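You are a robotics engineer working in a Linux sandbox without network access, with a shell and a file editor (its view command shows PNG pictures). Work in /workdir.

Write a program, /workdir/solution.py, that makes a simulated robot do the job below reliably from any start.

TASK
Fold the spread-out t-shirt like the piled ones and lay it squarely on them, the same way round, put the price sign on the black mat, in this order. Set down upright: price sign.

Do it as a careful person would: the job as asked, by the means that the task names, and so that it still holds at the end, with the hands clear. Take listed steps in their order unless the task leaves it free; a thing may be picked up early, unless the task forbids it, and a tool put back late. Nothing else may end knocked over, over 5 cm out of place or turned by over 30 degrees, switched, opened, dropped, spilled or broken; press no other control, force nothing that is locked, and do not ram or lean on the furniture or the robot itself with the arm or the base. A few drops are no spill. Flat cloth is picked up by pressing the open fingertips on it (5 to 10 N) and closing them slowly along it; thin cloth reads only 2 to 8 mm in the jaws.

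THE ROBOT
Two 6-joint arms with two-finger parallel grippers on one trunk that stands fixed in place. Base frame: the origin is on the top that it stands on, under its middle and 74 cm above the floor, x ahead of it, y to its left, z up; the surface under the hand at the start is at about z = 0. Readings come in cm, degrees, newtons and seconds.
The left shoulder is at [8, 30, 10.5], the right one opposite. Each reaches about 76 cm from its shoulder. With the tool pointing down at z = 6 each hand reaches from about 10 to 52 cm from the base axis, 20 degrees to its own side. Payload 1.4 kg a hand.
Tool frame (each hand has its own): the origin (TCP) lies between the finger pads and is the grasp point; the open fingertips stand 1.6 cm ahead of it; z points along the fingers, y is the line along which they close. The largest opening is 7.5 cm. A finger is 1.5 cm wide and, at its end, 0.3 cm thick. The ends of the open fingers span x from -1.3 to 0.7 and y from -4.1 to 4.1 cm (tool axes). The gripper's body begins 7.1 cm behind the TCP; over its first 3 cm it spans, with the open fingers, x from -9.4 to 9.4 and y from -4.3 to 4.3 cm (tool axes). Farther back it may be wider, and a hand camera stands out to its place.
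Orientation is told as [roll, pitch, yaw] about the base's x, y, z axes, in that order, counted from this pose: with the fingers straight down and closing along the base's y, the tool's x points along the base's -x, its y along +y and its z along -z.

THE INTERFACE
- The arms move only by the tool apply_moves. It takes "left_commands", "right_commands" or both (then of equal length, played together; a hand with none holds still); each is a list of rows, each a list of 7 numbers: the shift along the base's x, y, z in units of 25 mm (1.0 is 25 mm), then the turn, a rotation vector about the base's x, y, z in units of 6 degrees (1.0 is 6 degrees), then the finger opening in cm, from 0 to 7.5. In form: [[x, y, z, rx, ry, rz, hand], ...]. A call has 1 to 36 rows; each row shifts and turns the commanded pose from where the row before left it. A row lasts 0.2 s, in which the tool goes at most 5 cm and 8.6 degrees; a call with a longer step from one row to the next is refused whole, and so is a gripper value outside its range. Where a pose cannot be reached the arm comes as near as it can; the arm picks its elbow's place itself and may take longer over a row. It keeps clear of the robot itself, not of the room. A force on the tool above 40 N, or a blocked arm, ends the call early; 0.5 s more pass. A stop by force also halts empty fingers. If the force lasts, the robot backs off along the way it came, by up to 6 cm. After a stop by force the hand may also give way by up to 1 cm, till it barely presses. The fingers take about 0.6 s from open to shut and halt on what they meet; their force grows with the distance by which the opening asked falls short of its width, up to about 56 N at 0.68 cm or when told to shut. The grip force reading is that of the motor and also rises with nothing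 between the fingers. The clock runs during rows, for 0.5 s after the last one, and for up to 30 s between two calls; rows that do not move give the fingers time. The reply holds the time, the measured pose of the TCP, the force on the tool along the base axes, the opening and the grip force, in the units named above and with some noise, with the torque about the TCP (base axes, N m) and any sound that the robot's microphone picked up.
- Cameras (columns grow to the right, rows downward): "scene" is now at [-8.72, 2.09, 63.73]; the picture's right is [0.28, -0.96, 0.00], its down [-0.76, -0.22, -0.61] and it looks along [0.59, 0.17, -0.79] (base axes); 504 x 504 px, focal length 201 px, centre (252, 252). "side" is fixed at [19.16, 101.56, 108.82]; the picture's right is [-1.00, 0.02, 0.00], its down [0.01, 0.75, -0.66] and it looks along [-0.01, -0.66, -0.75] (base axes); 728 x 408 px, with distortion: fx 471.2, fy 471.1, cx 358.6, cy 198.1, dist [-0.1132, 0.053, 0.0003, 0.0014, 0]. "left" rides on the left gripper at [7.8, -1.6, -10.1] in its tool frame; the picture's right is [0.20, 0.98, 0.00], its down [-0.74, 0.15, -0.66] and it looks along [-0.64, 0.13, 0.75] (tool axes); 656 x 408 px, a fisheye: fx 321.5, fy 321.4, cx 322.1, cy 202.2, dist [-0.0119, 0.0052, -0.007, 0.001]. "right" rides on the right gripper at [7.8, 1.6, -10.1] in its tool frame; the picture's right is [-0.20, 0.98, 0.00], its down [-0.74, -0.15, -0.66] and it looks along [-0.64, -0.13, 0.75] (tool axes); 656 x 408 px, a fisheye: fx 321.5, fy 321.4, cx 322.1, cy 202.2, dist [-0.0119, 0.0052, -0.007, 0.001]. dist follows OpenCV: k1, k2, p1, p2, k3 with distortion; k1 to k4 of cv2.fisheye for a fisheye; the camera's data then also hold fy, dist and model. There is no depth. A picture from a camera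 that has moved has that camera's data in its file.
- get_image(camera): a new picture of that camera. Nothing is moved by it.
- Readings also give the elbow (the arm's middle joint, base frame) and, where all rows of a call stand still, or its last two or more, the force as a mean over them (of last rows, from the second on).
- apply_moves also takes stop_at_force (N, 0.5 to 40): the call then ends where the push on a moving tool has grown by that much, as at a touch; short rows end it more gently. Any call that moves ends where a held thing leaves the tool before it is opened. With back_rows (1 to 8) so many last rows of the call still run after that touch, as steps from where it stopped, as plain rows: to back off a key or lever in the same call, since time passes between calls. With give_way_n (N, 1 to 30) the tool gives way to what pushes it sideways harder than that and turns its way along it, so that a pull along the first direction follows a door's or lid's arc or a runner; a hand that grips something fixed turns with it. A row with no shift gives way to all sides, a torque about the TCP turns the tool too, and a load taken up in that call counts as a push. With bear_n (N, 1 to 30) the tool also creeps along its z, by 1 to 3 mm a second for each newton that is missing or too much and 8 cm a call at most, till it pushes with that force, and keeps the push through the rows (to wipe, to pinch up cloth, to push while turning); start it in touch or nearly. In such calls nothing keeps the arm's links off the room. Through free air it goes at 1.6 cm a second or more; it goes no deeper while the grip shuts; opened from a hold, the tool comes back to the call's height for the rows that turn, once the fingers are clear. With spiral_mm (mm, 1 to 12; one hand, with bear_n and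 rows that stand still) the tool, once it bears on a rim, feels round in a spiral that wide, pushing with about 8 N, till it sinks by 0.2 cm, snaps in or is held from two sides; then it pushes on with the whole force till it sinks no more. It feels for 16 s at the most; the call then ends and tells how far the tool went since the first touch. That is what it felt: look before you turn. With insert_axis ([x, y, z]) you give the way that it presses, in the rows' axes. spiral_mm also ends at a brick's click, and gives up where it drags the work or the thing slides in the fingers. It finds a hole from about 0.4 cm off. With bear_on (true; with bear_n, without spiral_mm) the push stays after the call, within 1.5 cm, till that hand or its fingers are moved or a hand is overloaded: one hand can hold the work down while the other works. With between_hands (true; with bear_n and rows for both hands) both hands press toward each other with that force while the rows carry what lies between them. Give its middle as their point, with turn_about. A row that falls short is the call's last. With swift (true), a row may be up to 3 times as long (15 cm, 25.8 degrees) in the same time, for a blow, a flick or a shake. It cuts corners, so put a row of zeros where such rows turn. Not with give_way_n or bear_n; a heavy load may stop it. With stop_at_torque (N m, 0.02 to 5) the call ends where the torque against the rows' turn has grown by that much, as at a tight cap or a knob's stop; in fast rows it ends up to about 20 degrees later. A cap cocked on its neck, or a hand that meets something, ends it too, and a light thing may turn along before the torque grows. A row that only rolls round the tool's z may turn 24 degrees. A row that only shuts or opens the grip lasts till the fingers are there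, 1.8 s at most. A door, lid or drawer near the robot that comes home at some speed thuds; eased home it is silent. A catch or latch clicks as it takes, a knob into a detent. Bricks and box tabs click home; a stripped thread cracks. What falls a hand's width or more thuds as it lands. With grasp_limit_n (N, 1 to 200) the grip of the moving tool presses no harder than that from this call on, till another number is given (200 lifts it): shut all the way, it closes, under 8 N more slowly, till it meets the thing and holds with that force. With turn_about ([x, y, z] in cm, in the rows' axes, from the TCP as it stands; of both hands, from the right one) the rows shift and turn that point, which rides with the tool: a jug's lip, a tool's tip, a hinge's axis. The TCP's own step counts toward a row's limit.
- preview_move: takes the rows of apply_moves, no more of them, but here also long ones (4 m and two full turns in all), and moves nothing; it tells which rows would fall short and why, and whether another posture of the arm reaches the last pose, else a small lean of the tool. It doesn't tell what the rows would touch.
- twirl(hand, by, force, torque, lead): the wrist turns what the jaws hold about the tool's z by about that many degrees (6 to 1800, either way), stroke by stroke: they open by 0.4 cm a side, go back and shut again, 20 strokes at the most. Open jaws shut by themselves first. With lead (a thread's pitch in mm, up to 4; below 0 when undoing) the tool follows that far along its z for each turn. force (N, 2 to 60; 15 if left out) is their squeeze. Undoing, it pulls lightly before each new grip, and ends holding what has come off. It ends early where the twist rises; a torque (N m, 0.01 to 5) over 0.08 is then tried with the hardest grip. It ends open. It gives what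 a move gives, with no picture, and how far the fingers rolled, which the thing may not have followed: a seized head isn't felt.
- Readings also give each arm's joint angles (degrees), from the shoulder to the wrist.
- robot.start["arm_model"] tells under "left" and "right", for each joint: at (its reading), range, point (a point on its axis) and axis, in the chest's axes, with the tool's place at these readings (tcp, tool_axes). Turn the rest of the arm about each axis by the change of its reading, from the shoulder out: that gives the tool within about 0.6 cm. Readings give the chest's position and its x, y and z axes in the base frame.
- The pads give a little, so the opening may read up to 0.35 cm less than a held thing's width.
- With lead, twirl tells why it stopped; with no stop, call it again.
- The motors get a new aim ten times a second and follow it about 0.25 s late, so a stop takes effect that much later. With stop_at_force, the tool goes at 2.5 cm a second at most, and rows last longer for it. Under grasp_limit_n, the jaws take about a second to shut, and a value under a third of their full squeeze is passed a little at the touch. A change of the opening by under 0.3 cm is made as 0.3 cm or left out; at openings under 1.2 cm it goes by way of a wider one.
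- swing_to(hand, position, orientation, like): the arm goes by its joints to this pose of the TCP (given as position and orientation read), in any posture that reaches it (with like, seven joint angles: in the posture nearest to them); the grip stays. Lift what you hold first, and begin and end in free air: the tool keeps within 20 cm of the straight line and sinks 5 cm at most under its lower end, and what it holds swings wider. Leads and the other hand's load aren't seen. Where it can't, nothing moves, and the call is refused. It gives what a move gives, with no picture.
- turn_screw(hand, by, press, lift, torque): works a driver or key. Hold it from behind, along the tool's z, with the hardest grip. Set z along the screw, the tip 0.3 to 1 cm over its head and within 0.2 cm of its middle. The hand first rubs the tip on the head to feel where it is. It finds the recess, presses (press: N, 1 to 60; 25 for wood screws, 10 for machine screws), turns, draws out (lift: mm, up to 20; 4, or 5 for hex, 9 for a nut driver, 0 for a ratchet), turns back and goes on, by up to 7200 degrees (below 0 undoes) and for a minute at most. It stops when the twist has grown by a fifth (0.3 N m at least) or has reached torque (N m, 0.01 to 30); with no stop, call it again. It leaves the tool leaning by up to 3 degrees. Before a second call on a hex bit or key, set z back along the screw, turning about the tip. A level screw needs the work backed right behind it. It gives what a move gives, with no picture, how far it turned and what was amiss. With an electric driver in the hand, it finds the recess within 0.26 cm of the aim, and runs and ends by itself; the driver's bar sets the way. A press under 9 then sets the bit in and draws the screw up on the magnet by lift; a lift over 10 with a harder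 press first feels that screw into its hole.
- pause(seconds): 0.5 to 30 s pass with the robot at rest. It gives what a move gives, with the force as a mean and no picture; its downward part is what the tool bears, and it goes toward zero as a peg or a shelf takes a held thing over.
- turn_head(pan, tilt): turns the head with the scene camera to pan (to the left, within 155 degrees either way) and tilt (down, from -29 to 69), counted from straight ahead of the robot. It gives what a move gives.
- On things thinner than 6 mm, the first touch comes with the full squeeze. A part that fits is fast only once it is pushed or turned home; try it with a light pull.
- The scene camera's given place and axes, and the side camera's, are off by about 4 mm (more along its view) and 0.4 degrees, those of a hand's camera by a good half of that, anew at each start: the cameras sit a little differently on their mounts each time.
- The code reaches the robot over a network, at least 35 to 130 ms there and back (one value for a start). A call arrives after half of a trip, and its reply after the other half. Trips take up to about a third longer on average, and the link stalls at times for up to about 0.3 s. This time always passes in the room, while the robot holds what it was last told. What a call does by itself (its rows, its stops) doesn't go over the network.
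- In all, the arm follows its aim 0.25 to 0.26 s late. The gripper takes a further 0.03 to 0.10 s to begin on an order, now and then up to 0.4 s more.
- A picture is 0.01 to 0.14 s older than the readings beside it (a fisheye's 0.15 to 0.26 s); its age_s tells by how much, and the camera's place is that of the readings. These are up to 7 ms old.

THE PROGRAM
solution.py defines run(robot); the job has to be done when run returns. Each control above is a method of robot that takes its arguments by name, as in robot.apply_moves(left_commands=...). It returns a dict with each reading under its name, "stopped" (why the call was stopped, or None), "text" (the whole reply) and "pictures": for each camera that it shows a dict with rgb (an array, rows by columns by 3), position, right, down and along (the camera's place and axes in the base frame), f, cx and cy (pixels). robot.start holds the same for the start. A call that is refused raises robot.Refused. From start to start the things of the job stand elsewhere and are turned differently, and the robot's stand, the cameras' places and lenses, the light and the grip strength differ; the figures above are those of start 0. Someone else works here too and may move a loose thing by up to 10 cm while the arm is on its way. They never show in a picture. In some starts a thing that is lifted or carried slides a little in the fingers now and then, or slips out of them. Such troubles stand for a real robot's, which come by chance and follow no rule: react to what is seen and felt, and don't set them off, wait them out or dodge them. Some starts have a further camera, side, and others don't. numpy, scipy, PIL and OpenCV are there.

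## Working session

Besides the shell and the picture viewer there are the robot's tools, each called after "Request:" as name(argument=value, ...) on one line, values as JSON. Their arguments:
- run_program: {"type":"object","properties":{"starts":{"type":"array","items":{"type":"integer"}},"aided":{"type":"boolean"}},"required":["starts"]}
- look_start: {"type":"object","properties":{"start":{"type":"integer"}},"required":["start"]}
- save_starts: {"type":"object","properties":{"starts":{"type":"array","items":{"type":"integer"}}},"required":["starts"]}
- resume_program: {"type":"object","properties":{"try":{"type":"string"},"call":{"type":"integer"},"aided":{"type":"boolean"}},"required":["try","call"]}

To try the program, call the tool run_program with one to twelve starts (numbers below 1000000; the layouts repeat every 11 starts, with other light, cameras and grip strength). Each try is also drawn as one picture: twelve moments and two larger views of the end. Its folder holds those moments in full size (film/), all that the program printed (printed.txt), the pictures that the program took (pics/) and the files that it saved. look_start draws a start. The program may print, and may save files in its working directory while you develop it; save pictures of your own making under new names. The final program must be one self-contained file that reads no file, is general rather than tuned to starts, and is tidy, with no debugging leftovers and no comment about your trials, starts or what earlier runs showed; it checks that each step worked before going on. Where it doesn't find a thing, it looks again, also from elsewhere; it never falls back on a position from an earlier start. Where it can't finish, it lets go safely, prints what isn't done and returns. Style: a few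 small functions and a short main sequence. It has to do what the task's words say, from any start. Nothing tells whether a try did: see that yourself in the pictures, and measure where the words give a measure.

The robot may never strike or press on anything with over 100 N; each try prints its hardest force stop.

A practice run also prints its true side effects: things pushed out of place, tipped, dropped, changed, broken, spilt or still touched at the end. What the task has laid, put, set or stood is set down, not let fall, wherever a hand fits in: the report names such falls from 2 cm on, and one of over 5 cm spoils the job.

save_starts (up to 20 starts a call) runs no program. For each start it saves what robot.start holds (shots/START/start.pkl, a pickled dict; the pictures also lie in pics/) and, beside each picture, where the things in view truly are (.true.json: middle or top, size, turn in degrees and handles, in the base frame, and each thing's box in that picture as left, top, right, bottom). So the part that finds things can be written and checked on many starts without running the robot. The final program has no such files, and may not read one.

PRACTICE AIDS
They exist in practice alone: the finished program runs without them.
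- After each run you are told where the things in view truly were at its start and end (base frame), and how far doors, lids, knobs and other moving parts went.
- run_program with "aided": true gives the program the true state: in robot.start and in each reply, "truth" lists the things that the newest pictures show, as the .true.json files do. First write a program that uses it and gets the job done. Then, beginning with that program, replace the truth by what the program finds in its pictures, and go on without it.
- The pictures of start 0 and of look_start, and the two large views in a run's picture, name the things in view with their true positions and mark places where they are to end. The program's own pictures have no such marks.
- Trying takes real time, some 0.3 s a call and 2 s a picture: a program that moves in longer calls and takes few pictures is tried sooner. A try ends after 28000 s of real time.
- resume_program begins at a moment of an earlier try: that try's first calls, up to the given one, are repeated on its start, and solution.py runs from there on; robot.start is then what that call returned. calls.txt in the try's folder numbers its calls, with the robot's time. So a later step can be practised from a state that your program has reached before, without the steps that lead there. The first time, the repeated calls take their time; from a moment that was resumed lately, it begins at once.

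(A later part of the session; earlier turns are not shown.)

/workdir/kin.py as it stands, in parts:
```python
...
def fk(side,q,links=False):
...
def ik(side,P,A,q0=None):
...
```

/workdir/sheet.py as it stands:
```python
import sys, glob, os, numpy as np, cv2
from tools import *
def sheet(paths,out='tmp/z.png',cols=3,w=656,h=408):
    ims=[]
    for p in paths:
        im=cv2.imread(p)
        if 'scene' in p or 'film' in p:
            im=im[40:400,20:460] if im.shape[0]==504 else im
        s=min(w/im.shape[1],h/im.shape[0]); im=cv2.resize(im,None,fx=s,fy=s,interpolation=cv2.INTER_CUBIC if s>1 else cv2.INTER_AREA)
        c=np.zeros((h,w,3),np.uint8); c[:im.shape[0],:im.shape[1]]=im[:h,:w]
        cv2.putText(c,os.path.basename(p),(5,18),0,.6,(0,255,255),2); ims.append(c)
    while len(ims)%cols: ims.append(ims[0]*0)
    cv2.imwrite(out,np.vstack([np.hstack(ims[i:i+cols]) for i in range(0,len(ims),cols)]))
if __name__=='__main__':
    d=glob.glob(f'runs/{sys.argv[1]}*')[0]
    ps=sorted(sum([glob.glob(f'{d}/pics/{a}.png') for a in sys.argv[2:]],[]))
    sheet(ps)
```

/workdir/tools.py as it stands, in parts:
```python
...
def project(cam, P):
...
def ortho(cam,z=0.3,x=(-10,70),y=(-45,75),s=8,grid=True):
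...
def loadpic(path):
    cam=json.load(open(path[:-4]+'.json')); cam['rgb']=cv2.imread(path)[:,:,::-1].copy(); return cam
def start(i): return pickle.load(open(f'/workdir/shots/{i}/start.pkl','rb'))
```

View /workdir/tmp/z.png

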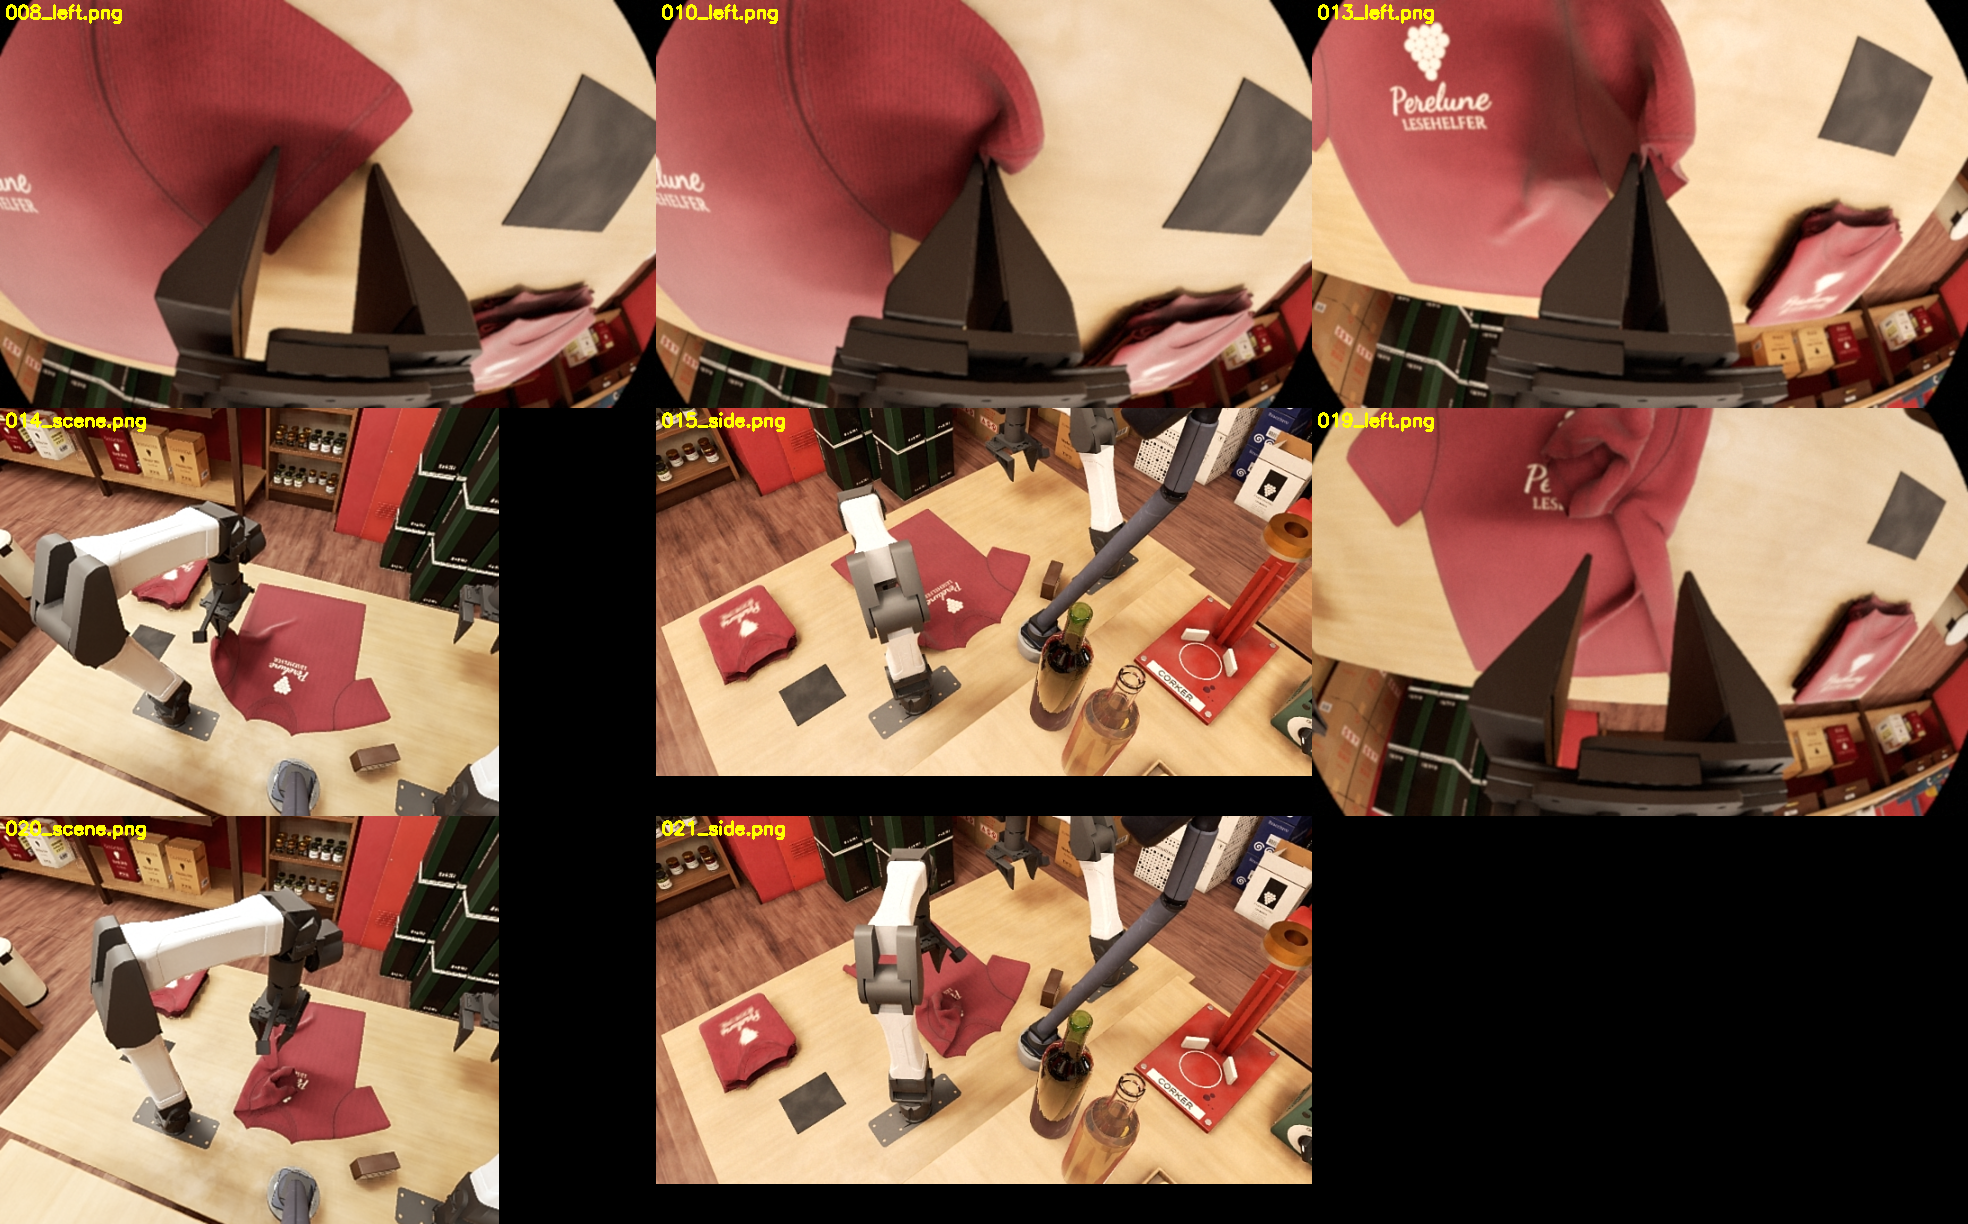

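```bash
cd /workdir && which gcc g++ cc clang tcc rustc go as ld; python3 --version; python3 -m pip list 2>/dev/null; lscpu | head -20
python3 - <<'E'
from tools import *
import glob
def back(cam,uv,z):
    d=cam['along']+cam['right']*(uv[0]-cam['cx'])/cam['f']+cam['down']*(uv[1]-cam['cy'])/cam['f']
    return cam['position']+d*(z-cam['position'][2])/d[2]
np.set_printoptions(precision=1,suppress=True,linewidth=200)
for i in range(20):
    cam=start(i)['pictures']['scene']; t=[x for x in json.load(open(f'shots/{i}/pics/000_scene.true.json'))['things'] if x['name']=='red t-shirt'][0]
    s=8; im=ortho(cam,x=(0,64),y=(-30,42),grid=False).astype(float)
    m=((im[...,1]/(im[...,2]+1))<0.5).astype(np.uint8)
    m=cv2.morphologyEx(m,cv2.MORPH_OPEN,np.ones((3,3)))
    n,l,st,c=cv2.connectedComponentsWithStats(m); k=1+np.argmax(st[1:,4]); r,cc=np.nonzero(l==k)
    P=np.c_[64-(r+.5)/s,42-(cc+.5)/s]
    oc=np.array(t['own_corners'])[:,:2]; ctr=oc.mean(0); out=[]
    v=(oc[1]-oc[0]); v/=np.linalg.norm(v); u=np.array([v[1],-v[0]])
    for q,d in zip(oc,[u-v,u+v,v-.3*u,-v-.3*u]):
        out.append(P[np.argmax(P@d)]-q)
    print(i,*out)
E
```

```text
Python 3.13.15
0 [0.  0.7] [ 3.3 -0.2] [1.3 0.5] [ 1.3 -0.2]
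1 [-1.8  1. ] [-1.4 -0.2] [0.1 1. ] [-0.1  0.6]
2 [-1.4 -0.3] [-1.2 -2.2] [ 0.8 -0.7] [ 0.5 -0.8]
3 [-1.5 -0. ] [-1.4 -1.2] [ 0.4 -0.3] [ 0.3 -0.5]
4 [-0.3  0.6] [-0.2  0.1] [1.1 0.1] [ 1.1 -0.2]
5 [-0.6  0.5] [-0.7  0. ] [-8.3 -3.2] [ 1.  -0.2]
6 [0.5 0.5] [0.9 0.1] [1.3 1.3] [ 1.2 -0.3]
7 [-0.6  0.9] [-0.7  0.1] [0.5 0.9] [ 0.5 -0. ]
8 [-1.6  1. ] [-1.2 -0.2] [0.2 0.8] [0.  0.2]
9 [-1.1  0.8] [-1.2 -0.2] [0.4 0.7] [0.3 0.1]
10 [0.1 0.5] [ 0.4 -0.6] [1.5 0.5] [ 1.5 -0.1]
11 [0. 1.] [ 0.8 -0.3] [1.5 0.3] [ 1.3 -0.1]
12 [-2.7  0.1] [-2.4 -1.5] [-0.4 -0.4] [-0.3 -0.4]
13 [0.  0.2] [-0.1 -0.9] [1.3 0. ] [ 1.1 -0.4]
14 [-1.3  0.5] [-1.  -0.7] [0.7 0.2] [0.5 0.1]
15 [-0.5  0.5] [-0.3  0.1] [1.1 0.2] [ 0.9 -0.2]
16 [-0.9  0.3] [-1.3 -1.9] [ 2.4 -1.7] [ 0.7 -1. ]
17 [-2.2  0.4] [-2.2 -1.1] [-0.3 -0.1] [-0.2 -0.3]
18 [ 0.4 -0.4] [ 0.  -0.7] [0.9 0.2] [ 1.1 -1.3]
19 [-0.5  0.3] [-0.6 -0.7] [-4.3  2.2] [ 0.8 -0.4]which: no gcc in (/usr/local/sbin:/usr/local/bin:/usr/sbin:/usr/bin:/sbin:/bin)
which: no g++ in (/usr/local/sbin:/usr/local/bin:/usr/sbin:/usr/bin:/sbin:/bin)
which: no cc in (/usr/local/sbin:/usr/local/bin:/usr/sbin:/usr/bin:/sbin:/bin)
which: no clang in (/usr/local/sbin:/usr/local/bin:/usr/sbin:/usr/bin:/sbin:/bin)
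which: no tcc in (/usr/local/sbin:/usr/local/bin:/usr/sbin:/usr/bin:/sbin:/bin)
which: no rustc in (/usr/local/sbin:/usr/local/bin:/usr/sbin:/usr/bin:/sbin:/bin)
which: no go in (/usr/local/sbin:/usr/local/bin:/usr/sbin:/usr/bin:/sbin:/bin)
which: no as in (/usr/local/sbin:/usr/local/bin:/usr/sbin:/usr/bin:/sbin:/bin)
which: no ld in (/usr/local/sbin:/usr/local/bin:/usr/sbin:/usr/bin:/sbin:/bin)
bash: lscpu: command not found
```

```bash
cd /workdir && cat > lib.py <<'E'
import time
import cv2
import numpy as np
from scipy.spatial.transform import Rotation as Rot

TIP = 1.6
UP = np.array([0., 0., 1.])
DOWN = Rot.from_matrix(np.diag([-1., 1., -1.]))
np.set_printoptions(precision=1, suppress=True, linewidth=200)

def way(deg):
    return np.array([np.cos(np.radians(deg)), np.sin(np.radians(deg)), 0.])

def heading(v):
    return np.degrees(np.arctan2(v[1], v[0]))

def tool(yaw, tilt=0., toward=None):
    toward = yaw if toward is None else toward
    return Rot.from_rotvec(way(toward - 90) * np.radians(tilt)) * Rot.from_rotvec(UP * np.radians(yaw)) * DOWN

def at(p, z):
    return np.array([p[0], p[1], z], float)

class Bot:
    def __init__(self, robot):
        self.robot, self.now = robot, robot.start
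        self.grip = {s: float(np.clip(self.now[s + '_opening'], 0, 7.5)) for s in ('left', 'right')}
        self.grip = {s: 0. if g < 1 and self.now[s + '_grasp_force'] > 10 else g for s, g in self.grip.items()}
        self.t0 = time.time()

    def pose(self, s):
        turn = Rot.from_euler('xyz', self.now[s + '_orientation'], degrees=True) * DOWN
        return np.array(self.now[s + '_position']) + turn.apply(UP) * TIP, turn

    def log(self, tag):
        r = self.now
        print(f"{tag:8s} t={r['time_s']:.1f} real={time.time()-self.t0:.0f}", r['stopped'] or '', *[
            f"| {s[0]} {self.pose(s)[0]} {np.array(r[s+'_orientation']).round()} F{np.array(r[s+'_wrist_force']).round()} g{r[s+'_opening']}" for s in ('left', 'right')])

    def send(self, rows, **options):
        count = len(next(iter(rows.values())))
        calls = -(-count // 36)
        for part in np.array_split(np.arange(count), calls):
            self.now = self.robot.apply_moves(**{s + '_commands': [[float(v) for v in r[i]] for i in part] for s, r in rows.items()}, **options)
            for s, r in rows.items():
                self.grip[s] = r[part[-1]][6]
            if self.now['stopped']:
                break
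        return self.now['stopped']

    def go(self, paths, step=4., tag='go', **options):
        rows = {s: [] for s in paths}
        last = {s: self.pose(s) + (self.grip[s],) for s in paths}
        for i in range(len(next(iter(paths.values())))):
            goal = {s: tuple(p[i]) + (last[s][2],) * (3 - len(p[i])) for s, p in paths.items()}
            shift = {s: goal[s][0] - goal[s][1].apply(UP) * TIP - last[s][0] + last[s][1].apply(UP) * TIP for s in paths}
            turn = {s: np.degrees((goal[s][1] * last[s][1].inv()).as_rotvec()) for s in paths}
            n = int(np.ceil(max(1, *[np.linalg.norm(shift[s]) / step for s in paths], *[np.linalg.norm(turn[s]) / 8.4 for s in paths])))
            for s in paths:
                rows[s] += [[*shift[s] / n / 2.5, *turn[s] / n / 6, goal[s][2]]] * n
            last = goal
        stop = self.send(rows, **options)
        self.log(tag)
        return stop

    def pinch(self, spots, width=3., force=7., z=.3, hover=1.5, shots=()):
        self.go({s: [(at(p, z) - t.apply(UP) * hover, t, width)] for s, (p, t) in spots.items()}, tag='hover')
        grips = [width] * 7 + list(np.arange(width - .5, 1.1, -.5)) + [0, 0]
        self.send({s: [[0] * 6 + [g] for g in grips] for s in spots}, bear_n=force)
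        self.log('pinch')

    def snap(self, *cameras):
        out = {}
        for c in cameras:
            try:
                self.now = self.robot.get_image(camera=c)
                out[c] = self.now['pictures'][c]
            except self.robot.Refused:
                pass
        return out
E
cat > e1.py <<'E'
def run(robot):
    b = Bot(robot)
    sh = [t for t in robot.start['truth'] if t['name'] == 'red t-shirt'][0]
    oc = np.array(sh['own_corners']); neck = at(sh['neck'], 0); hem = at(oc[:2].mean(0), 0)
    a = heading(hem - neck); u, v = way(a), way(a + 90)
    W = 9.6
    pl, pr = neck + 2.5 * u - W * v, hem - 2.2 * u - W * v
    D = np.linalg.norm(pl - pr); mid = (pl + pr) / 2
    rr = np.hypot(pr[0] - 6, pr[1] + 30); tilt = max(0, (rr - 44) * 2.4)
    print(pl, pr, a, tilt)
    width = 3.0 if a < 5 else 2.4
    b.go({'left': [(at(pl, 10), tool(a), width)], 'right': [(at(pr, 8) - 4 * u, tool(a, tilt), width)]})
    b.snap('scene')
    b.pinch({'left': (pl, tool(a)), 'right': (pr, tool(a, tilt))}, width)
    b.snap('left', 'right', 'side')
    def bar(c, z, a, roll, tl=0, tr=0, d=D + .5):
        R = Rot.from_rotvec(way(a) * np.radians(roll))
        return (at(c, z) - way(a) * d / 2, R * tool(a, tl)), (at(c, z) + way(a) * d / 2, R * tool(a, tr))
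    def play(keys, step, tag):
        P = [bar(*k) for k in keys]
        b.go({'left': [p[0] for p in P], 'right': [p[1] for p in P]}, step, tag)
    play([(mid + 2 * v, 5, a, 0, 0, tilt), (mid + 9 * v, 14, a - 12, 10, 0, tilt)], 2.5, 'lift')
    b.snap('left', 'right', 'side', 'scene')
    A = -70; c = np.array([23., 1, 0]); V = way(A + 90)
    play([(c + 15 * V, 22, A * .5, 30, 0, tilt), (c + 21 * V, 27, A * .8, 45, 0, 15), (c + 25 * V, 27, A, 50, 0, 0)], 2.5, 'turn')
    b.snap('left', 'right', 'side', 'scene')
    play([(c + 16 * V, 14, A, 40)], 2.5, 'lay')
    b.snap('side', 'scene')
    play([(c + 3 * V, 2.5, A, 35), (c, 1.2, A, 35)], 2., 'lay')
    b.snap('left', 'right', 'side', 'scene')
    P = bar(c, 1.2, A, 35)
    b.go({s: [(p, t, 1.5), (p, t, 1.5), (p - 4 * t.apply(UP), t), (p - 4 * t.apply(UP) + 8 * UP, t)] for s, (p, t) in zip(('left', 'right'), P)}, 3, 'off')
    b.snap('left', 'right', 'side', 'scene')
    print(b.now['truth'])
E
cat lib.py e1.py > solution.py
```

```text
(no output)
```

Request:
run_program(starts=[2,4], aided=true)

```text
start 2: the program crashed; ended at 3 s after 2 calls; force stops 0; side effects: none; picture: runs/003_start2/film.png
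truly, at the start (base frame, cm): red t-shirt middle [31.8, 7.8, 0.2], its own corners (two of the hem, then the upper outer ends) [[55.8, -7.6, 0.2], [54.0, 25.6, 0.2], [19.0, 32.4, 0.3], [21.6, -18.0, 0.3]], the middle of its top edge [11.5, 6.7, 0.2], 100% lying open; price sign middle [10.7, -14.0, 3.0], turned -60.0 degrees; black mat top [21.0, 47.0, 0.2], turned 90.0 degrees; folded red t-shirt middle [44.2, 52.2, 3.1], turned 91.0 degrees; folded red t-shirt middle [43.1, 52.9, 1.0], turned 89.0 degrees
truly, at the end (base frame, cm): red t-shirt middle [31.8, 7.8, 0.2], its own corners (two of the hem, then the upper outer ends) [[55.8, -7.6, 0.2], [54.0, 25.6, 0.2], [19.0, 32.4, 0.3], [21.6, -18.0, 0.3]], the middle of its top edge [11.5, 6.7, 0.2], 100% lying open; price sign middle [10.7, -14.0, 3.0], turned -60.0 degrees; black mat top [21.0, 47.0, 0.2], turned 90.0 degrees; house wine bottle middle [-17.0, 15.0, 29.0], turned 180.0 degrees
[14.5 -2.8  0. ] [53.2 -0.7  0. ] 3.0335744591957625 27.750317898227028
go       t=2.8 real=7  | l [15.7 -0.8 10. ] [-1.  1.  2.] F[-2.  5. -2.] g3.04 | r [48.3 -2.1  8.5] [  0. -26.   4.] F[-8. -6. -4.] g2.94
Traceback (most recent call last):
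  File "solution.py", line 94, in run
    b.pinch({'left': (pl, tool(a)), 'right': (pr, tool(a, tilt))}, width)
    ~~~~~~~^^^^^^^^^^^^^^^^^^^^^^^^^^^^^^^^^^^^^^^^^^^^^^^^^^^^^^^^^^^^^^
  File "solution.py", line 67, in pinch
    self.go({s: [(at(p, z) - t.apply(UP) * hover, t, width)] for s, (p, t) in spots.items()}, tag='hover')
    ~~~~~~~^^^^^^^^^^^^^^^^^^^^^^^^^^^^^^^^^^^^^^^^^^^^^^^^^^^^^^^^^^^^^^^^^^^^^^^^^^^^^^^^^^^^^^^^^^^^^^^
  File "solution.py", line 53, in go
    last = {s: self.pose(s) + (self.grip[s],) for s in paths}
               ~~~~~~~~~^^^
  File "solution.py", line 32, in pose
    turn = Rot.from_euler('xyz', self.now[s + '_orientation'], degrees=True) * DOWN
                                 ~~~~~~~~^^^^^^^^^^^^^^^^^^^^
KeyError: 'left_orientation'

start 4: the program crashed; ended at 3 s after 2 calls; force stops 0; side effects: none; picture: runs/003_start4/film.png
truly, at the start (base frame, cm): red t-shirt middle [33.3, 11.3, 0.2], its own corners (two of the hem, then the upper outer ends) [[58.1, -2.8, 0.2], [54.6, 30.3, 0.2], [19.2, 35.2, 0.3], [24.5, -15.0, 0.3]], the middle of its top edge [13.1, 9.2, 0.2], 100% lying open; price sign middle [7.7, -9.5, 3.0], turned -133.0 degrees; black mat top [21.0, 47.0, 0.2], turned 90.0 degrees; folded red t-shirt middle [44.2, 52.2, 3.1], turned 91.0 degrees; folded red t-shirt middle [43.1, 52.9, 1.0], turned 89.0 degrees
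truly, at the end (base frame, cm): red t-shirt middle [33.3, 11.3, 0.2], its own corners (two of the hem, then the upper outer ends) [[58.1, -2.8, 0.2], [54.6, 30.3, 0.2], [19.2, 35.2, 0.3], [24.5, -15.0, 0.3]], the middle of its top edge [13.1, 9.2, 0.2], 100% lying open; price sign middle [7.7, -9.5, 3.0], turned -133.0 degrees; black mat top [21.0, 47.0, 0.2], turned 90.0 degrees; house wine bottle middle [-17.0, 15.0, 29.0], turned 180.0 degrees
[16.6 -0.1  0. ] [55.2  4.   0. ] 6.005557935622713 37.82833956374999
go       t=2.9 real=9 stopped in row 10 (right hand): the arm was blocked (forearm on the other arm); the commanded pose is now the measured one | l [17.2  2.2 10.1] [1. 1. 4.] F[0. 1. 0.] g2.46 | r [50.5  2.1  8.3] [  0. -36.   6.] F[6. 4. 2.] g2.46
Traceback (most recent call last):
  File "solution.py", line 94, in run
    b.pinch({'left': (pl, tool(a)), 'right': (pr, tool(a, tilt))}, width)
    ~~~~~~~^^^^^^^^^^^^^^^^^^^^^^^^^^^^^^^^^^^^^^^^^^^^^^^^^^^^^^^^^^^^^^
  File "solution.py", line 67, in pinch
    self.go({s: [(at(p, z) - t.apply(UP) * hover, t, width)] for s, (p, t) in spots.items()}, tag='hover')
    ~~~~~~~^^^^^^^^^^^^^^^^^^^^^^^^^^^^^^^^^^^^^^^^^^^^^^^^^^^^^^^^^^^^^^^^^^^^^^^^^^^^^^^^^^^^^^^^^^^^^^^
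  File "solution.py", line 53, in go
    last = {s: self.pose(s) + (self.grip[s],) for s in paths}
               ~~~~~~~~~^^^
  File "solution.py", line 32, in pose
    turn = Rot.from_euler('xyz', self.now[s + '_orientation'], degrees=True) * DOWN
                                 ~~~~~~~~^^^^^^^^^^^^^^^^^^^^
KeyError: 'left_orientation'
```

```bash
cd /workdir && python3 - <<'E'
from sheet import *
sheet(sorted(glob.glob('runs/003_start*/pics/00[1-9]_scene.png')),cols=2,w=900,h=740)
E
ls -la --time-style=full-iso runs/003_start2 runs/003_start4 | grep -E "printed|solution|film.png"
```

```text
-rw-r--r-- 1 agent agent 978487 1970-01-01 00:00:00.000000000 +0000 film.png
-rw-r--r-- 1 agent agent   1243 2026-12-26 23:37:52.418871573 +0000 printed.txt
-rw-r--r-- 1 agent agent   5462 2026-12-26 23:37:42.699172954 +0000 solution.py
-rw-r--r-- 1 agent agent 941105 1970-01-01 00:00:00.000000000 +0000 film.png
-rw-r--r-- 1 agent agent   1354 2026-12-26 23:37:46.970871343 +0000 printed.txt
-rw-r--r-- 1 agent agent   5462 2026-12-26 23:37:35.641429726 +0000 solution.py
```

View /workdir/tmp/z.png

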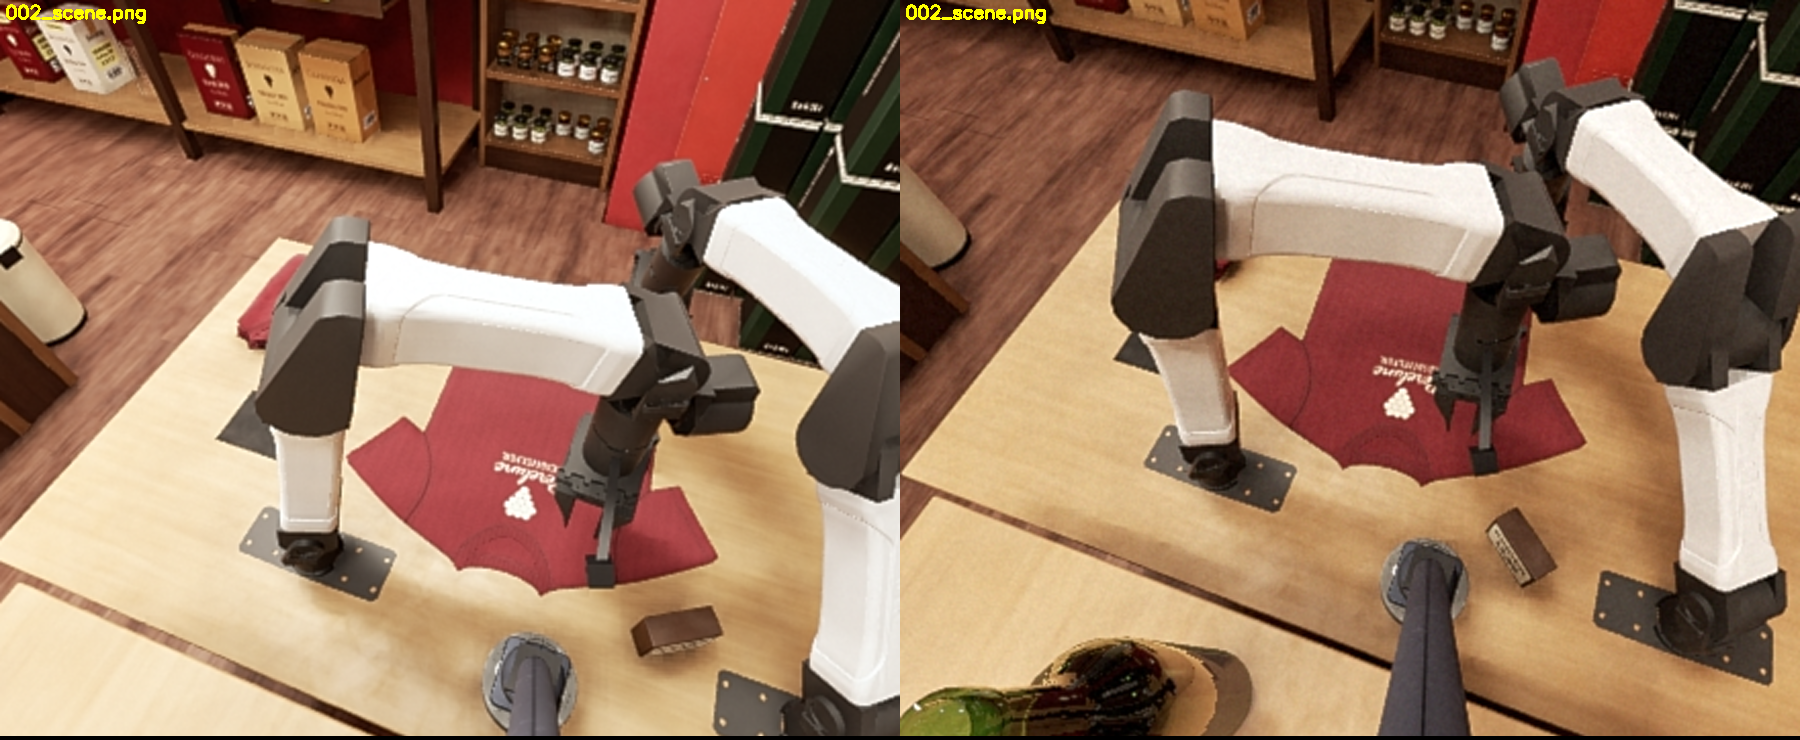

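```bash
cd /workdir && cat >> kin.py <<'E'
def capsules(side,q):
    P,A,p=fk(side,q,True)
    rad=p[1]-p[0]; rad[2]=0; rad/=np.linalg.norm(rad); lat=np.array([-rad[1],rad[0],0])
    f=p[4]-p[3]; f/=np.linalg.norm(f); n=np.cross(f,lat)
    top=p[3]+n*5.8+f*1.5
    d5=p[5]-p[6]; w=p[5]-p[4]
    ax5=Rot.from_rotvec(-lat*np.radians(25.2)).apply(w)/np.linalg.norm(w)*0+np.cross(A[:,2],lat)*0
    # joint 5 axis lies in the arm's plane
    e=w/np.linalg.norm(w); ax5=Rot.from_rotvec(-lat*np.radians(62.0)).apply(e)
    x,y,z=A.T
    return dict(upper=(p[1],p[3],4.),elbow=(p[3],top,4.),fore=(top,p[4],3.8),wrist=(p[4],p[5]-ax5*4,3.8),motor=(p[5]-ax5*4,p[5]+ax5*4,3.5),
        hand=(p[5]-ax5*4,P-z*9,3.3),body=(P-z*8.6-x*6,P-z*8.6+x*6,3.5),cam=(P-z*11.5,P-z*11+x*9,2.),fing=(P-z*6,P,2.))
def segd(a,b,c,d):
    t=np.linspace(0,1,12)[:,None]; A=a+(b-a)*t; B=c+(d-c)*t
    return np.linalg.norm(A[:,None]-B[None],axis=2).min()
def clearance(ql,qr):
    L,R=capsules('left',ql),capsules('right',qr)
    return min((round(segd(a[0],a[1],b[0],b[1])-a[2]-b[2],1),i,j) for i,a in L.items() for j,b in R.items())
def ikt(side,tip,R):
    A=R.as_matrix(); return ik(side,np.array(tip)-A[:,2]*1.6,A)
def check(l,r,tag=''):
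    ql,el=ikt('left',*l); qr,er=ikt('right',*r)
    print(tag,'err %.1f %.1f'%(el,er),'clear',clearance(ql,qr),ql[[0,1,3,4,5,6]].round(),qr[[0,1,3,4,5,6]].round())
    return ql,qr
E
python3 - <<'E'
from kin import *
from lib import tool,way,at,UP
from tools import *
ims=[]
for run,l,r in (('003_start2',([15.7,-.8,10],tool(2)),([48.3,-2.1,8.5],tool(4,26))),('003_start4',([17.2,2.2,10.1],tool(4)),([50.5,2.1,8.3],tool(6,36)))):
    ql,qr=check(l,r)
    cam=loadpic(f'runs/{run}/pics/002_scene.png'); im=cv2.resize(cam['rgb'][:,:,::-1],None,fx=2,fy=2)
    for s,q in (('left',ql),('right',qr)):
        for k,(a,b,rr) in capsules(s,q).items():
            uv=project(cam,[a,b])*2
            cv2.line(im,tuple(uv[0].astype(int)),tuple(uv[1].astype(int)),(0,255,0),1)
            for P,u in zip((a,b),uv): cv2.circle(im,tuple(u.astype(int)),int(2*rr*cam['f']/((P-cam['position'])@cam['along'])),(255,255,0),1)
    ims.append(im[:750])
cv2.imwrite('tmp/z.png',np.hstack(ims))
check(([16.6,-.1,10],tool(6)),([51.2,3.6,8],tool(6,38)))
check(([14.5,-2.8,10],tool(3)),([49.2,-.9,8],tool(3,28)))
E
```

```text
 err 0.0 0.0 clear (np.float64(3.4), 'motor', 'fore') [65. 14. 91. 75. 90. 67.] [ 36.  41.  55.  61. 103.  29.]
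 err 0.0 0.0 clear (np.float64(1.8), 'motor', 'fore') [60. 10. 96. 74. 90. 64.] [ 40.  42.  57.  50. 109.  29.]
 err 0.0 0.0 clear (np.float64(0.4), 'motor', 'fore') [63. 13. 92. 75. 90. 69.] [ 41.  45.  54.  49. 111.  29.]
 err 0.0 0.0 clear (np.float64(0.6), 'motor', 'elbow') [68. 17. 87. 76. 90. 71.] [ 37.  43.  53.  60. 105.  31.]
```

View /workdir/tmp/z.png

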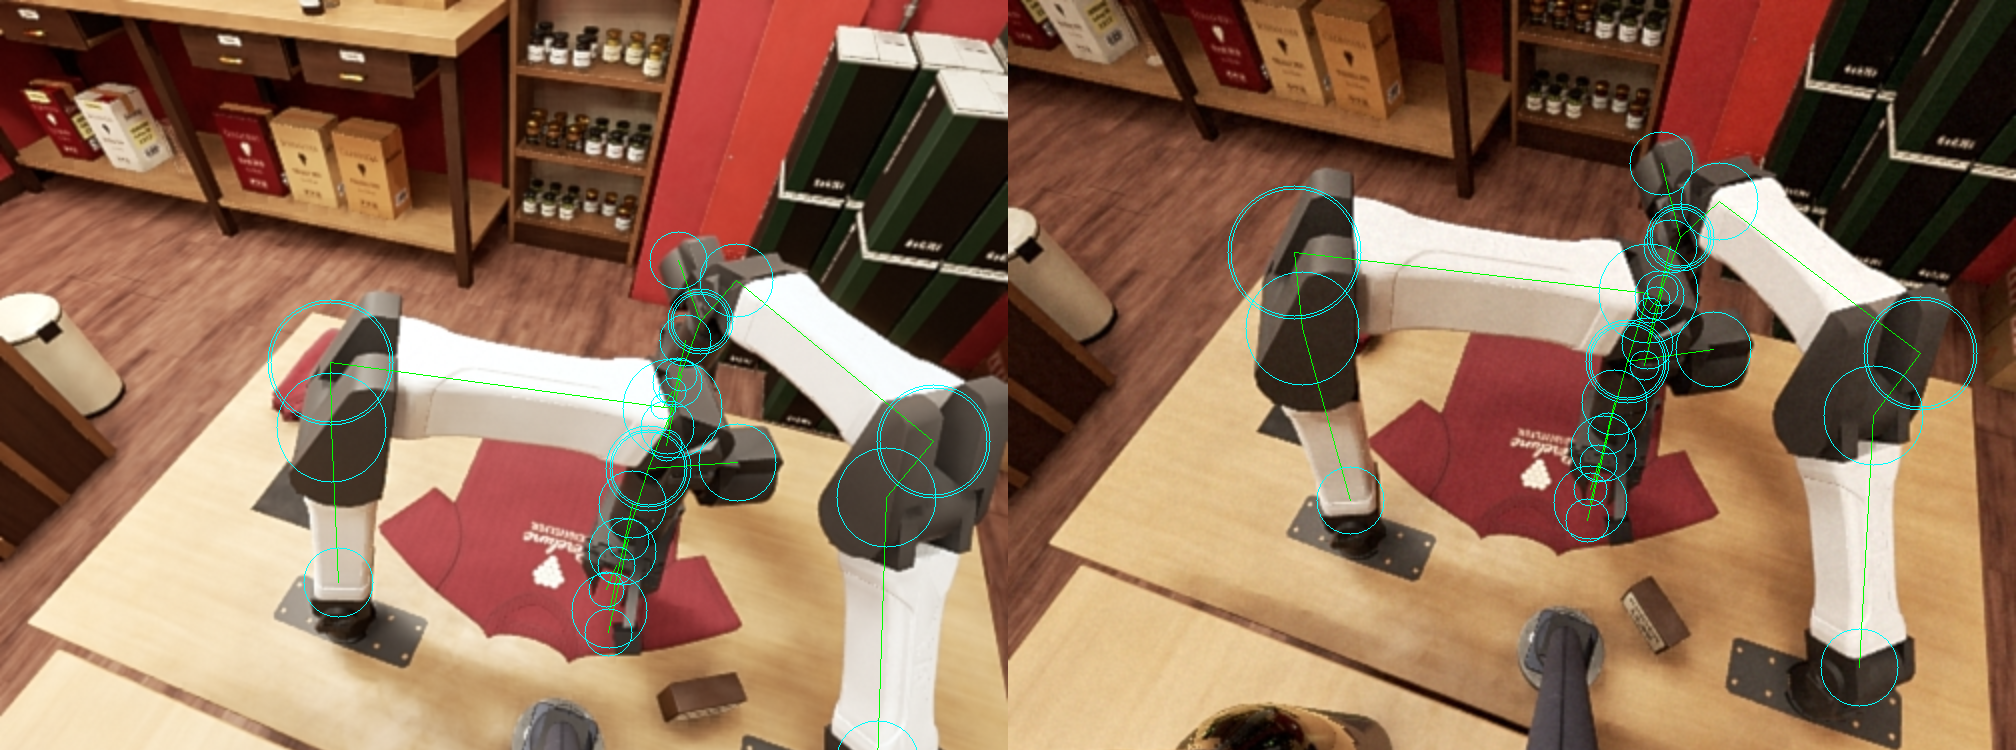

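```bash
cd /workdir && python3 - <<'E'
from kin import *
from lib import tool,way,at,UP,Rot
def bar(c, z, a, roll, tl=0, tr=0, d=39.5):
    R = Rot.from_rotvec(way(a) * np.radians(roll))
    return (at(c, z) - way(a) * d / 2, R * tool(a, tl)), (at(c, z) + way(a) * d / 2, R * tool(a, tr))
print('seq pinch')
check(([16.6,2,3],tool(6,30,-84)),([55.2,4,0.3],tool(6,38)))
for A in (-45,-60,-75):
  for C in ([30,3,0],[30,-2,0]):
    C=np.array(C,float); V=way(A+90); print('A',A,C)
    c=C-9.5*V
    check(*bar(c+24*V,27,A,45),' hang1')
    check(*bar(c+16*V,14,A,35),' lay1')
    check(*bar(c,1,A,25),' end1')
    c=C+9.5*V
    check(*bar(c,.3,A,0),' pinch2')
    check(*bar(c-15*V,17,A,10),' hang2')
    check(*bar(c,1,A,-10),' end2')
    for tl,tr in ((0,30),(10,35),(15,45)):
        check((C+7.5*V+.8*UP,tool(A+90,tl,A-90)),(C-7.5*V+.8*UP,tool(A+90,tr,A+90)),' half')
E
```

```text
seq pinch
 err 0.0 0.0 clear (np.float64(10.0), 'motor', 'fore') [ 53. -10. 140.  24.  75.  62.] [ 39.  56.  52.  39. 109.  27.]
A -45 [30.  3.  0.]
 hang1 err 3.2 0.2 clear (np.float64(14.7), 'motor', 'cam') [ 42. -16.  97.  88. 135. -10.] [22. 48. 14. 75. 74. 73.]
 lay1 err 0.0 0.0 clear (np.float64(14.1), 'motor', 'cam') [ 61.  -9. 114.  87. 123.  20.] [19. 21. 83. 44. 75. 68.]
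 end1 err 0.0 0.0 clear (np.float64(16.3), 'motor', 'upper') [ 88.  14. 118.  67. 108.  46.] [  7.   6. 127.  27.  75.  55.]
 pinch2 err 0.0 1.1 clear (np.float64(14.1), 'motor', 'cam') [ 25.  -6. 135.  51.  90. -20.] [25. 70. 20. 88. 90. 71.]
 hang2 err 1.8 0.0 clear (np.float64(14.9), 'motor', 'cam') [ 72.  -9. 102.  88.  99.  27.] [16. 20. 68. 83. 85. 61.]
 end2 err 0.0 4.0 clear (np.float64(15.1), 'motor', 'cam') [ 18.  -2. 131.  56.  81. -27.] [26. 67. 25. 88. 93. 72.]
 half err 0.0 0.0 clear (np.float64(0.5), 'cam', 'body') [30. 26. 96. 58. 90. 75.] [ 58.   1. 131.  19.  96.  11.]
 half err 0.0 0.0 clear (np.float64(4.0), 'cam', 'body') [25. 29. 94. 61. 81. 70.] [ 59.  -3. 136.  12.  98.  11.]
 half err 0.0 0.0 clear (np.float64(7.4), 'cam', 'body') [23. 31. 92. 62. 76. 68.] [ 60.  -8. 147.  -3. 101.  11.]
A -45 [30. -2.  0.]
 hang1 err 4.8 0.0 clear (np.float64(15.3), 'motor', 'cam') [ 50. -10.  94.  88. 135.  -3.] [16. 37. 33. 69. 70. 69.]
 lay1 err 0.3 0.0 clear (np.float64(14.6), 'motor', 'cam') [ 66.   1. 105.  88. 122.  25.] [12. 18. 86. 45. 72. 62.]
 end1 err 0.0 0.0 clear (np.float64(11.8), 'motor', 'upper') [ 88.  23. 104.  70. 108.  46.] [ -2.   6. 127.  30.  72.  45.]
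 pinch2 err 0.0 0.0 clear (np.float64(13.6), 'motor', 'cam') [ 36.  -0. 130.  50.  90.  -9.] [20. 66. 26. 87. 90. 65.]
 hang2 err 1.8 0.0 clear (np.float64(15.5), 'motor', 'cam') [75.  1. 92. 88. 98. 30.] [ 8. 17. 71. 83. 84. 53.]
 end2 err 0.0 2.9 clear (np.float64(13.9), 'motor', 'cam') [ 29.   1. 127.  54.  80. -16.] [21. 64. 30. 88. 94. 67.]
 half err 0.0 0.0 clear (np.float64(0.5), 'cam', 'body') [36. 31. 88. 61. 90. 81.] [ 52.  -9. 139.  20.  93.   6.]
 half err 0.0 0.0 clear (np.float64(4.0), 'cam', 'body') [32. 34. 86. 62. 80. 77.] [ 52. -13. 145.  13.  94.   6.]
 half err 0.0 0.0 clear (np.float64(7.4), 'cam', 'body') [30. 36. 85. 63. 76. 74.] [ 53. -20. 155.  -0.  96.   6.]
A -60 [30.  3.  0.]
 hang1 err 0.0 0.0 clear (np.float64(15.1), 'motor', 'cam') [ 36. -13.  92.  79. 130. -32.] [19. 21. 60. 55. 82. 82.]
 lay1 err 0.0 0.0 clear (np.float64(13.7), 'motor', 'cam') [ 51. -17. 120.  71. 124. -11.] [ 17.   6. 101.  38.  83.  79.]
 end1 err 0.0 0.0 clear (np.float64(14.8), 'motor', 'cam') [ 86.  -1. 133.  59. 112.  29.] [  9. -12. 145.  24.  81.  71.]
 pinch2 err 0.0 0.0 clear (np.float64(15.9), 'motor', 'cam') [ 20.   3. 126.  51.  90. -40.] [21. 50. 57. 73. 90. 81.]
 hang2 err 1.1 0.0 clear (np.float64(13.7), 'motor', 'cam') [ 63. -15. 106.  88. 100.   3.] [15.  4. 88. 79. 87. 75.]
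 end2 err 0.0 1.3 clear (np.float64(16.8), 'motor', 'cam') [ 15.   9. 119.  59.  83. -45.] [21. 59. 39. 88. 91. 82.]
 half err 0.0 0.0 clear (np.float64(0.5), 'cam', 'body') [32. 32. 87. 61. 90. 62.] [ 64.   4. 127.  24. 106.  30.]
 half err 0.0 0.0 clear (np.float64(4.0), 'cam', 'body') [28. 37. 80. 68. 82. 57.] [ 66.   1. 131.  18. 110.  31.]
 half err 0.0 0.0 clear (np.float64(7.4), 'cam', 'body') [26. 41. 77. 71. 78. 55.] [ 70.  -3. 141.   4. 117.  30.]
A -60 [30. -2.  0.]
 hang1 err 0.0 0.0 clear (np.float64(14.2), 'motor', 'cam') [ 45.  -4.  84.  86. 133. -20.] [12. 17. 64. 55. 77. 77.]
 lay1 err 0.0 0.0 clear (np.float64(13.5), 'motor', 'cam') [ 58.  -7. 111.  74. 125.  -2.] [  9.   4. 104.  39.  78.  72.]
 end1 err 0.0 0.0 clear (np.float64(14.9), 'motor', 'cam') [ 87.  10. 122.  60. 112.  29.] [ -4. -12. 144.  27.  76.  58.]
 pinch2 err 0.0 0.0 clear (np.float64(15.0), 'motor', 'cam') [ 30.   7. 122.  51.  90. -30.] [15. 45. 65. 69. 90. 75.]
 hang2 err 0.8 0.0 clear (np.float64(13.9), 'motor', 'cam') [ 69.  -5.  97.  88. 100.   9.] [ 6.  2. 90. 79. 86. 66.]
 end2 err 0.0 0.5 clear (np.float64(15.6), 'motor', 'cam') [ 24.  12. 115.  59.  82. -36.] [16. 57. 43. 88. 92. 76.]
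 half err 0.0 0.0 clear (np.float64(0.5), 'cam', 'body') [37. 38. 77. 65. 90. 67.] [ 59.  -6. 136.  23. 104.  26.]
 half err 0.0 0.0 clear (np.float64(4.0), 'cam', 'body') [34. 43. 70. 71. 81. 63.] [ 61.  -9. 141.  17. 107.  26.]
 half err 0.0 0.0 clear (np.float64(7.4), 'cam', 'body') [32. 46. 67. 74. 77. 61.] [ 65. -14. 151.   4. 114.  26.]
A -75 [30.  3.  0.]
 hang1 err 0.0 0.0 clear (np.float64(17.8), 'motor', 'cam') [ 29. -11.  93.  62. 119. -56.] [18.  5. 79. 51. 92. 92.]
 lay1 err 0.0 0.0 clear (np.float64(16.1), 'motor', 'cam') [ 39. -20. 123.  55. 118. -41.] [ 18.  -8. 115.  38.  92.  93.]
 end1 err 0.0 0.0 clear (np.float64(13.5), 'motor', 'cam') [ 78. -17. 146.  52. 115.   4.] [ 21. -33. 156.  32.  93.  95.]
 pinch2 err 0.0 0.0 clear (np.float64(17.9), 'motor', 'cam') [ 18.  13. 115.  52.  90. -57.] [17. 34. 84. 62. 90. 92.]
 hang2 err 0.0 0.0 clear (np.float64(14.5), 'motor', 'cam') [ 51. -18. 107.  88.  99. -24.] [ 19. -10. 101.  79.  91.  94.]
 end2 err 0.0 0.0 clear (np.float64(18.3), 'motor', 'cam') [ 15.  20. 105.  64.  85. -60.] [17. 45. 66. 80. 90. 92.]
 half err 0.0 0.0 clear (np.float64(0.5), 'cam', 'body') [34. 38. 78. 65. 90. 49.] [ 69.  10. 119.  32. 114.  50.]
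 half err 0.0 0.0 clear (np.float64(4.0), 'cam', 'body') [31. 46. 67. 75. 83. 46.] [ 71.   8. 122.  28. 118.  50.]
 half err 0.0 0.0 clear (np.float64(7.4), 'cam', 'body') [30. 50. 60. 80. 80. 44.] [ 76.   6. 130.  18. 128.  51.]
A -75 [30. -2.  0.]
 hang1 err 0.0 0.0 clear (np.float64(16.7), 'motor', 'cam') [ 38.  -4.  86.  67. 124. -47.] [ 9.  3. 82. 51. 86. 86.]
 lay1 err 0.0 0.0 clear (np.float64(15.1), 'motor', 'cam') [ 48. -11. 116.  58. 121. -32.] [  8. -10. 117.  38.  86.  84.]
 end1 err 0.0 0.0 clear (np.float64(13.6), 'motor', 'cam') [ 81.  -4. 136.  51. 115.   7.] [  1. -36. 157.  34.  84.  77.]
 pinch2 err 0.0 0.0 clear (np.float64(16.9), 'motor', 'cam') [ 27.  16. 110.  53.  90. -48.] [10. 32. 88. 60. 90. 85.]
 hang2 err 0.0 0.0 clear (np.float64(13.9), 'motor', 'cam') [ 59.  -9. 100.  87. 100. -16.] [  6. -13. 103.  80.  89.  81.]
 end2 err 0.0 0.0 clear (np.float64(17.3), 'motor', 'cam') [ 23.  23. 100.  64.  84. -52.] [11. 42. 71. 77. 91. 86.]
 half err 0.0 0.0 clear (np.float64(0.5), 'cam', 'body') [39. 45. 65. 70. 90. 54.] [ 65.   0. 130.  29. 112.  46.]
 half err 0.0 0.0 clear (np.float64(4.0), 'cam', 'body') [36. 54. 52. 81. 82. 51.] [ 67.  -2. 134.  25. 117.  47.]
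 half err 0.0 0.0 clear (np.float64(7.4), 'cam', 'body') [35. 59. 44. 87. 79. 49.] [ 73.  -5. 141.  16. 127.  48.]
```

```bash
cd /workdir && python3 - <<'E'
import re
s=open('lib.py').read()
s=s.replace("""                self.now = self.robot.get_image(camera=c)
                out[c] = self.now['pictures'][c]""","""                reply = self.robot.get_image(camera=c)
                out[c], self.truth = reply['pictures'][c], reply.get('truth')""")
open('lib.py','w').write(s)
E
cat > e1.py <<'E'
def run(robot):
    b = Bot(robot)
    sh = [t for t in robot.start['truth'] if t['name'] == 'red t-shirt'][0]
    oc = np.array(sh['own_corners']); neck = at(sh['neck'], 0); hem = at(oc[:2].mean(0), 0)
    a = heading(hem - neck); u, v = way(a), way(a + 90)
    W = 9.6
    pl, pr = neck + 2.5 * u - W * v, hem - 2.2 * u - W * v
    D = np.linalg.norm(pl - pr); mid = (pl + pr) / 2
    rr = np.hypot(pr[0] - 6, pr[1] + 30); tilt = max(0, (rr - 44) * 2.4)
    width = 3.0 if a < 5 else 2.4 if a < 7 else 4.
    print(pl, pr, a, tilt, width)
    b.go({'left': [(at(pl, 10), tool(a), width)]})
    b.pinch({'left': (pl, tool(a))}, width)
    b.snap('left')
    b.go({'left': [(at(pl + u + v, 3), tool(a, 25, a - 90))], 'right': [(at(pr, 8) - 4 * u, tool(a, tilt), width)]})
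    b.pinch({'right': (pr, tool(a, tilt))}, width)
    b.snap('left', 'right', 'side')
    def bar(c, z, a, roll, tl=0, tr=0, d=D + .5):
        R = Rot.from_rotvec(way(a) * np.radians(roll))
        return (at(c, z) - way(a) * d / 2, R * tool(a, tl)), (at(c, z) + way(a) * d / 2, R * tool(a, tr))
    def play(keys, step, tag):
        P = [bar(*k) for k in keys]
        b.go({'left': [p[0] for p in P], 'right': [p[1] for p in P]}, step, tag)
    b.go({'left': [(at(pl + 4 * v, 6), tool(a, 20, a - 90)), (bar(mid + 9 * v, 14, a - 20, 0)[0][0], tool(a - 20, 10, a - 90))],
          'right': [bar(mid + 4 * v, 6, a, 0, 0, tilt)[1], bar(mid + 9 * v, 14, a - 20, 5, 0, tilt)[1]]}, 2.5, 'lift')
    b.snap('left', 'right', 'side', 'scene')
    A = -72; c = np.array([22., 0, 0]); V = way(A + 90)
    play([(c + 17 * V, 20, A * .65, 25, 0, 20), (c + 25 * V, 27, A, 48, 0, 0)], 2.5, 'turn')
    b.snap('left', 'right', 'side', 'scene')
    play([(c + 16 * V, 14, A, 40)], 2.5, 'lay')
    b.snap('side', 'scene')
    play([(c + 3 * V, 2.5, A, 30), (c, 1.2, A, 30)], 2., 'lay')
    b.snap('left', 'right', 'side', 'scene')
    P = bar(c, 1.2, A, 30)
    b.go({s: [(p, t, 1.5), (p, t, 1.5), (p - 4 * t.apply(UP), t), (p - 4 * t.apply(UP) + 8 * UP, t)] for s, (p, t) in zip(('left', 'right'), P)}, 3, 'off')
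    b.snap('left', 'right', 'side', 'scene')
E
cat lib.py e1.py > solution.py
```

```text
(no output)
```

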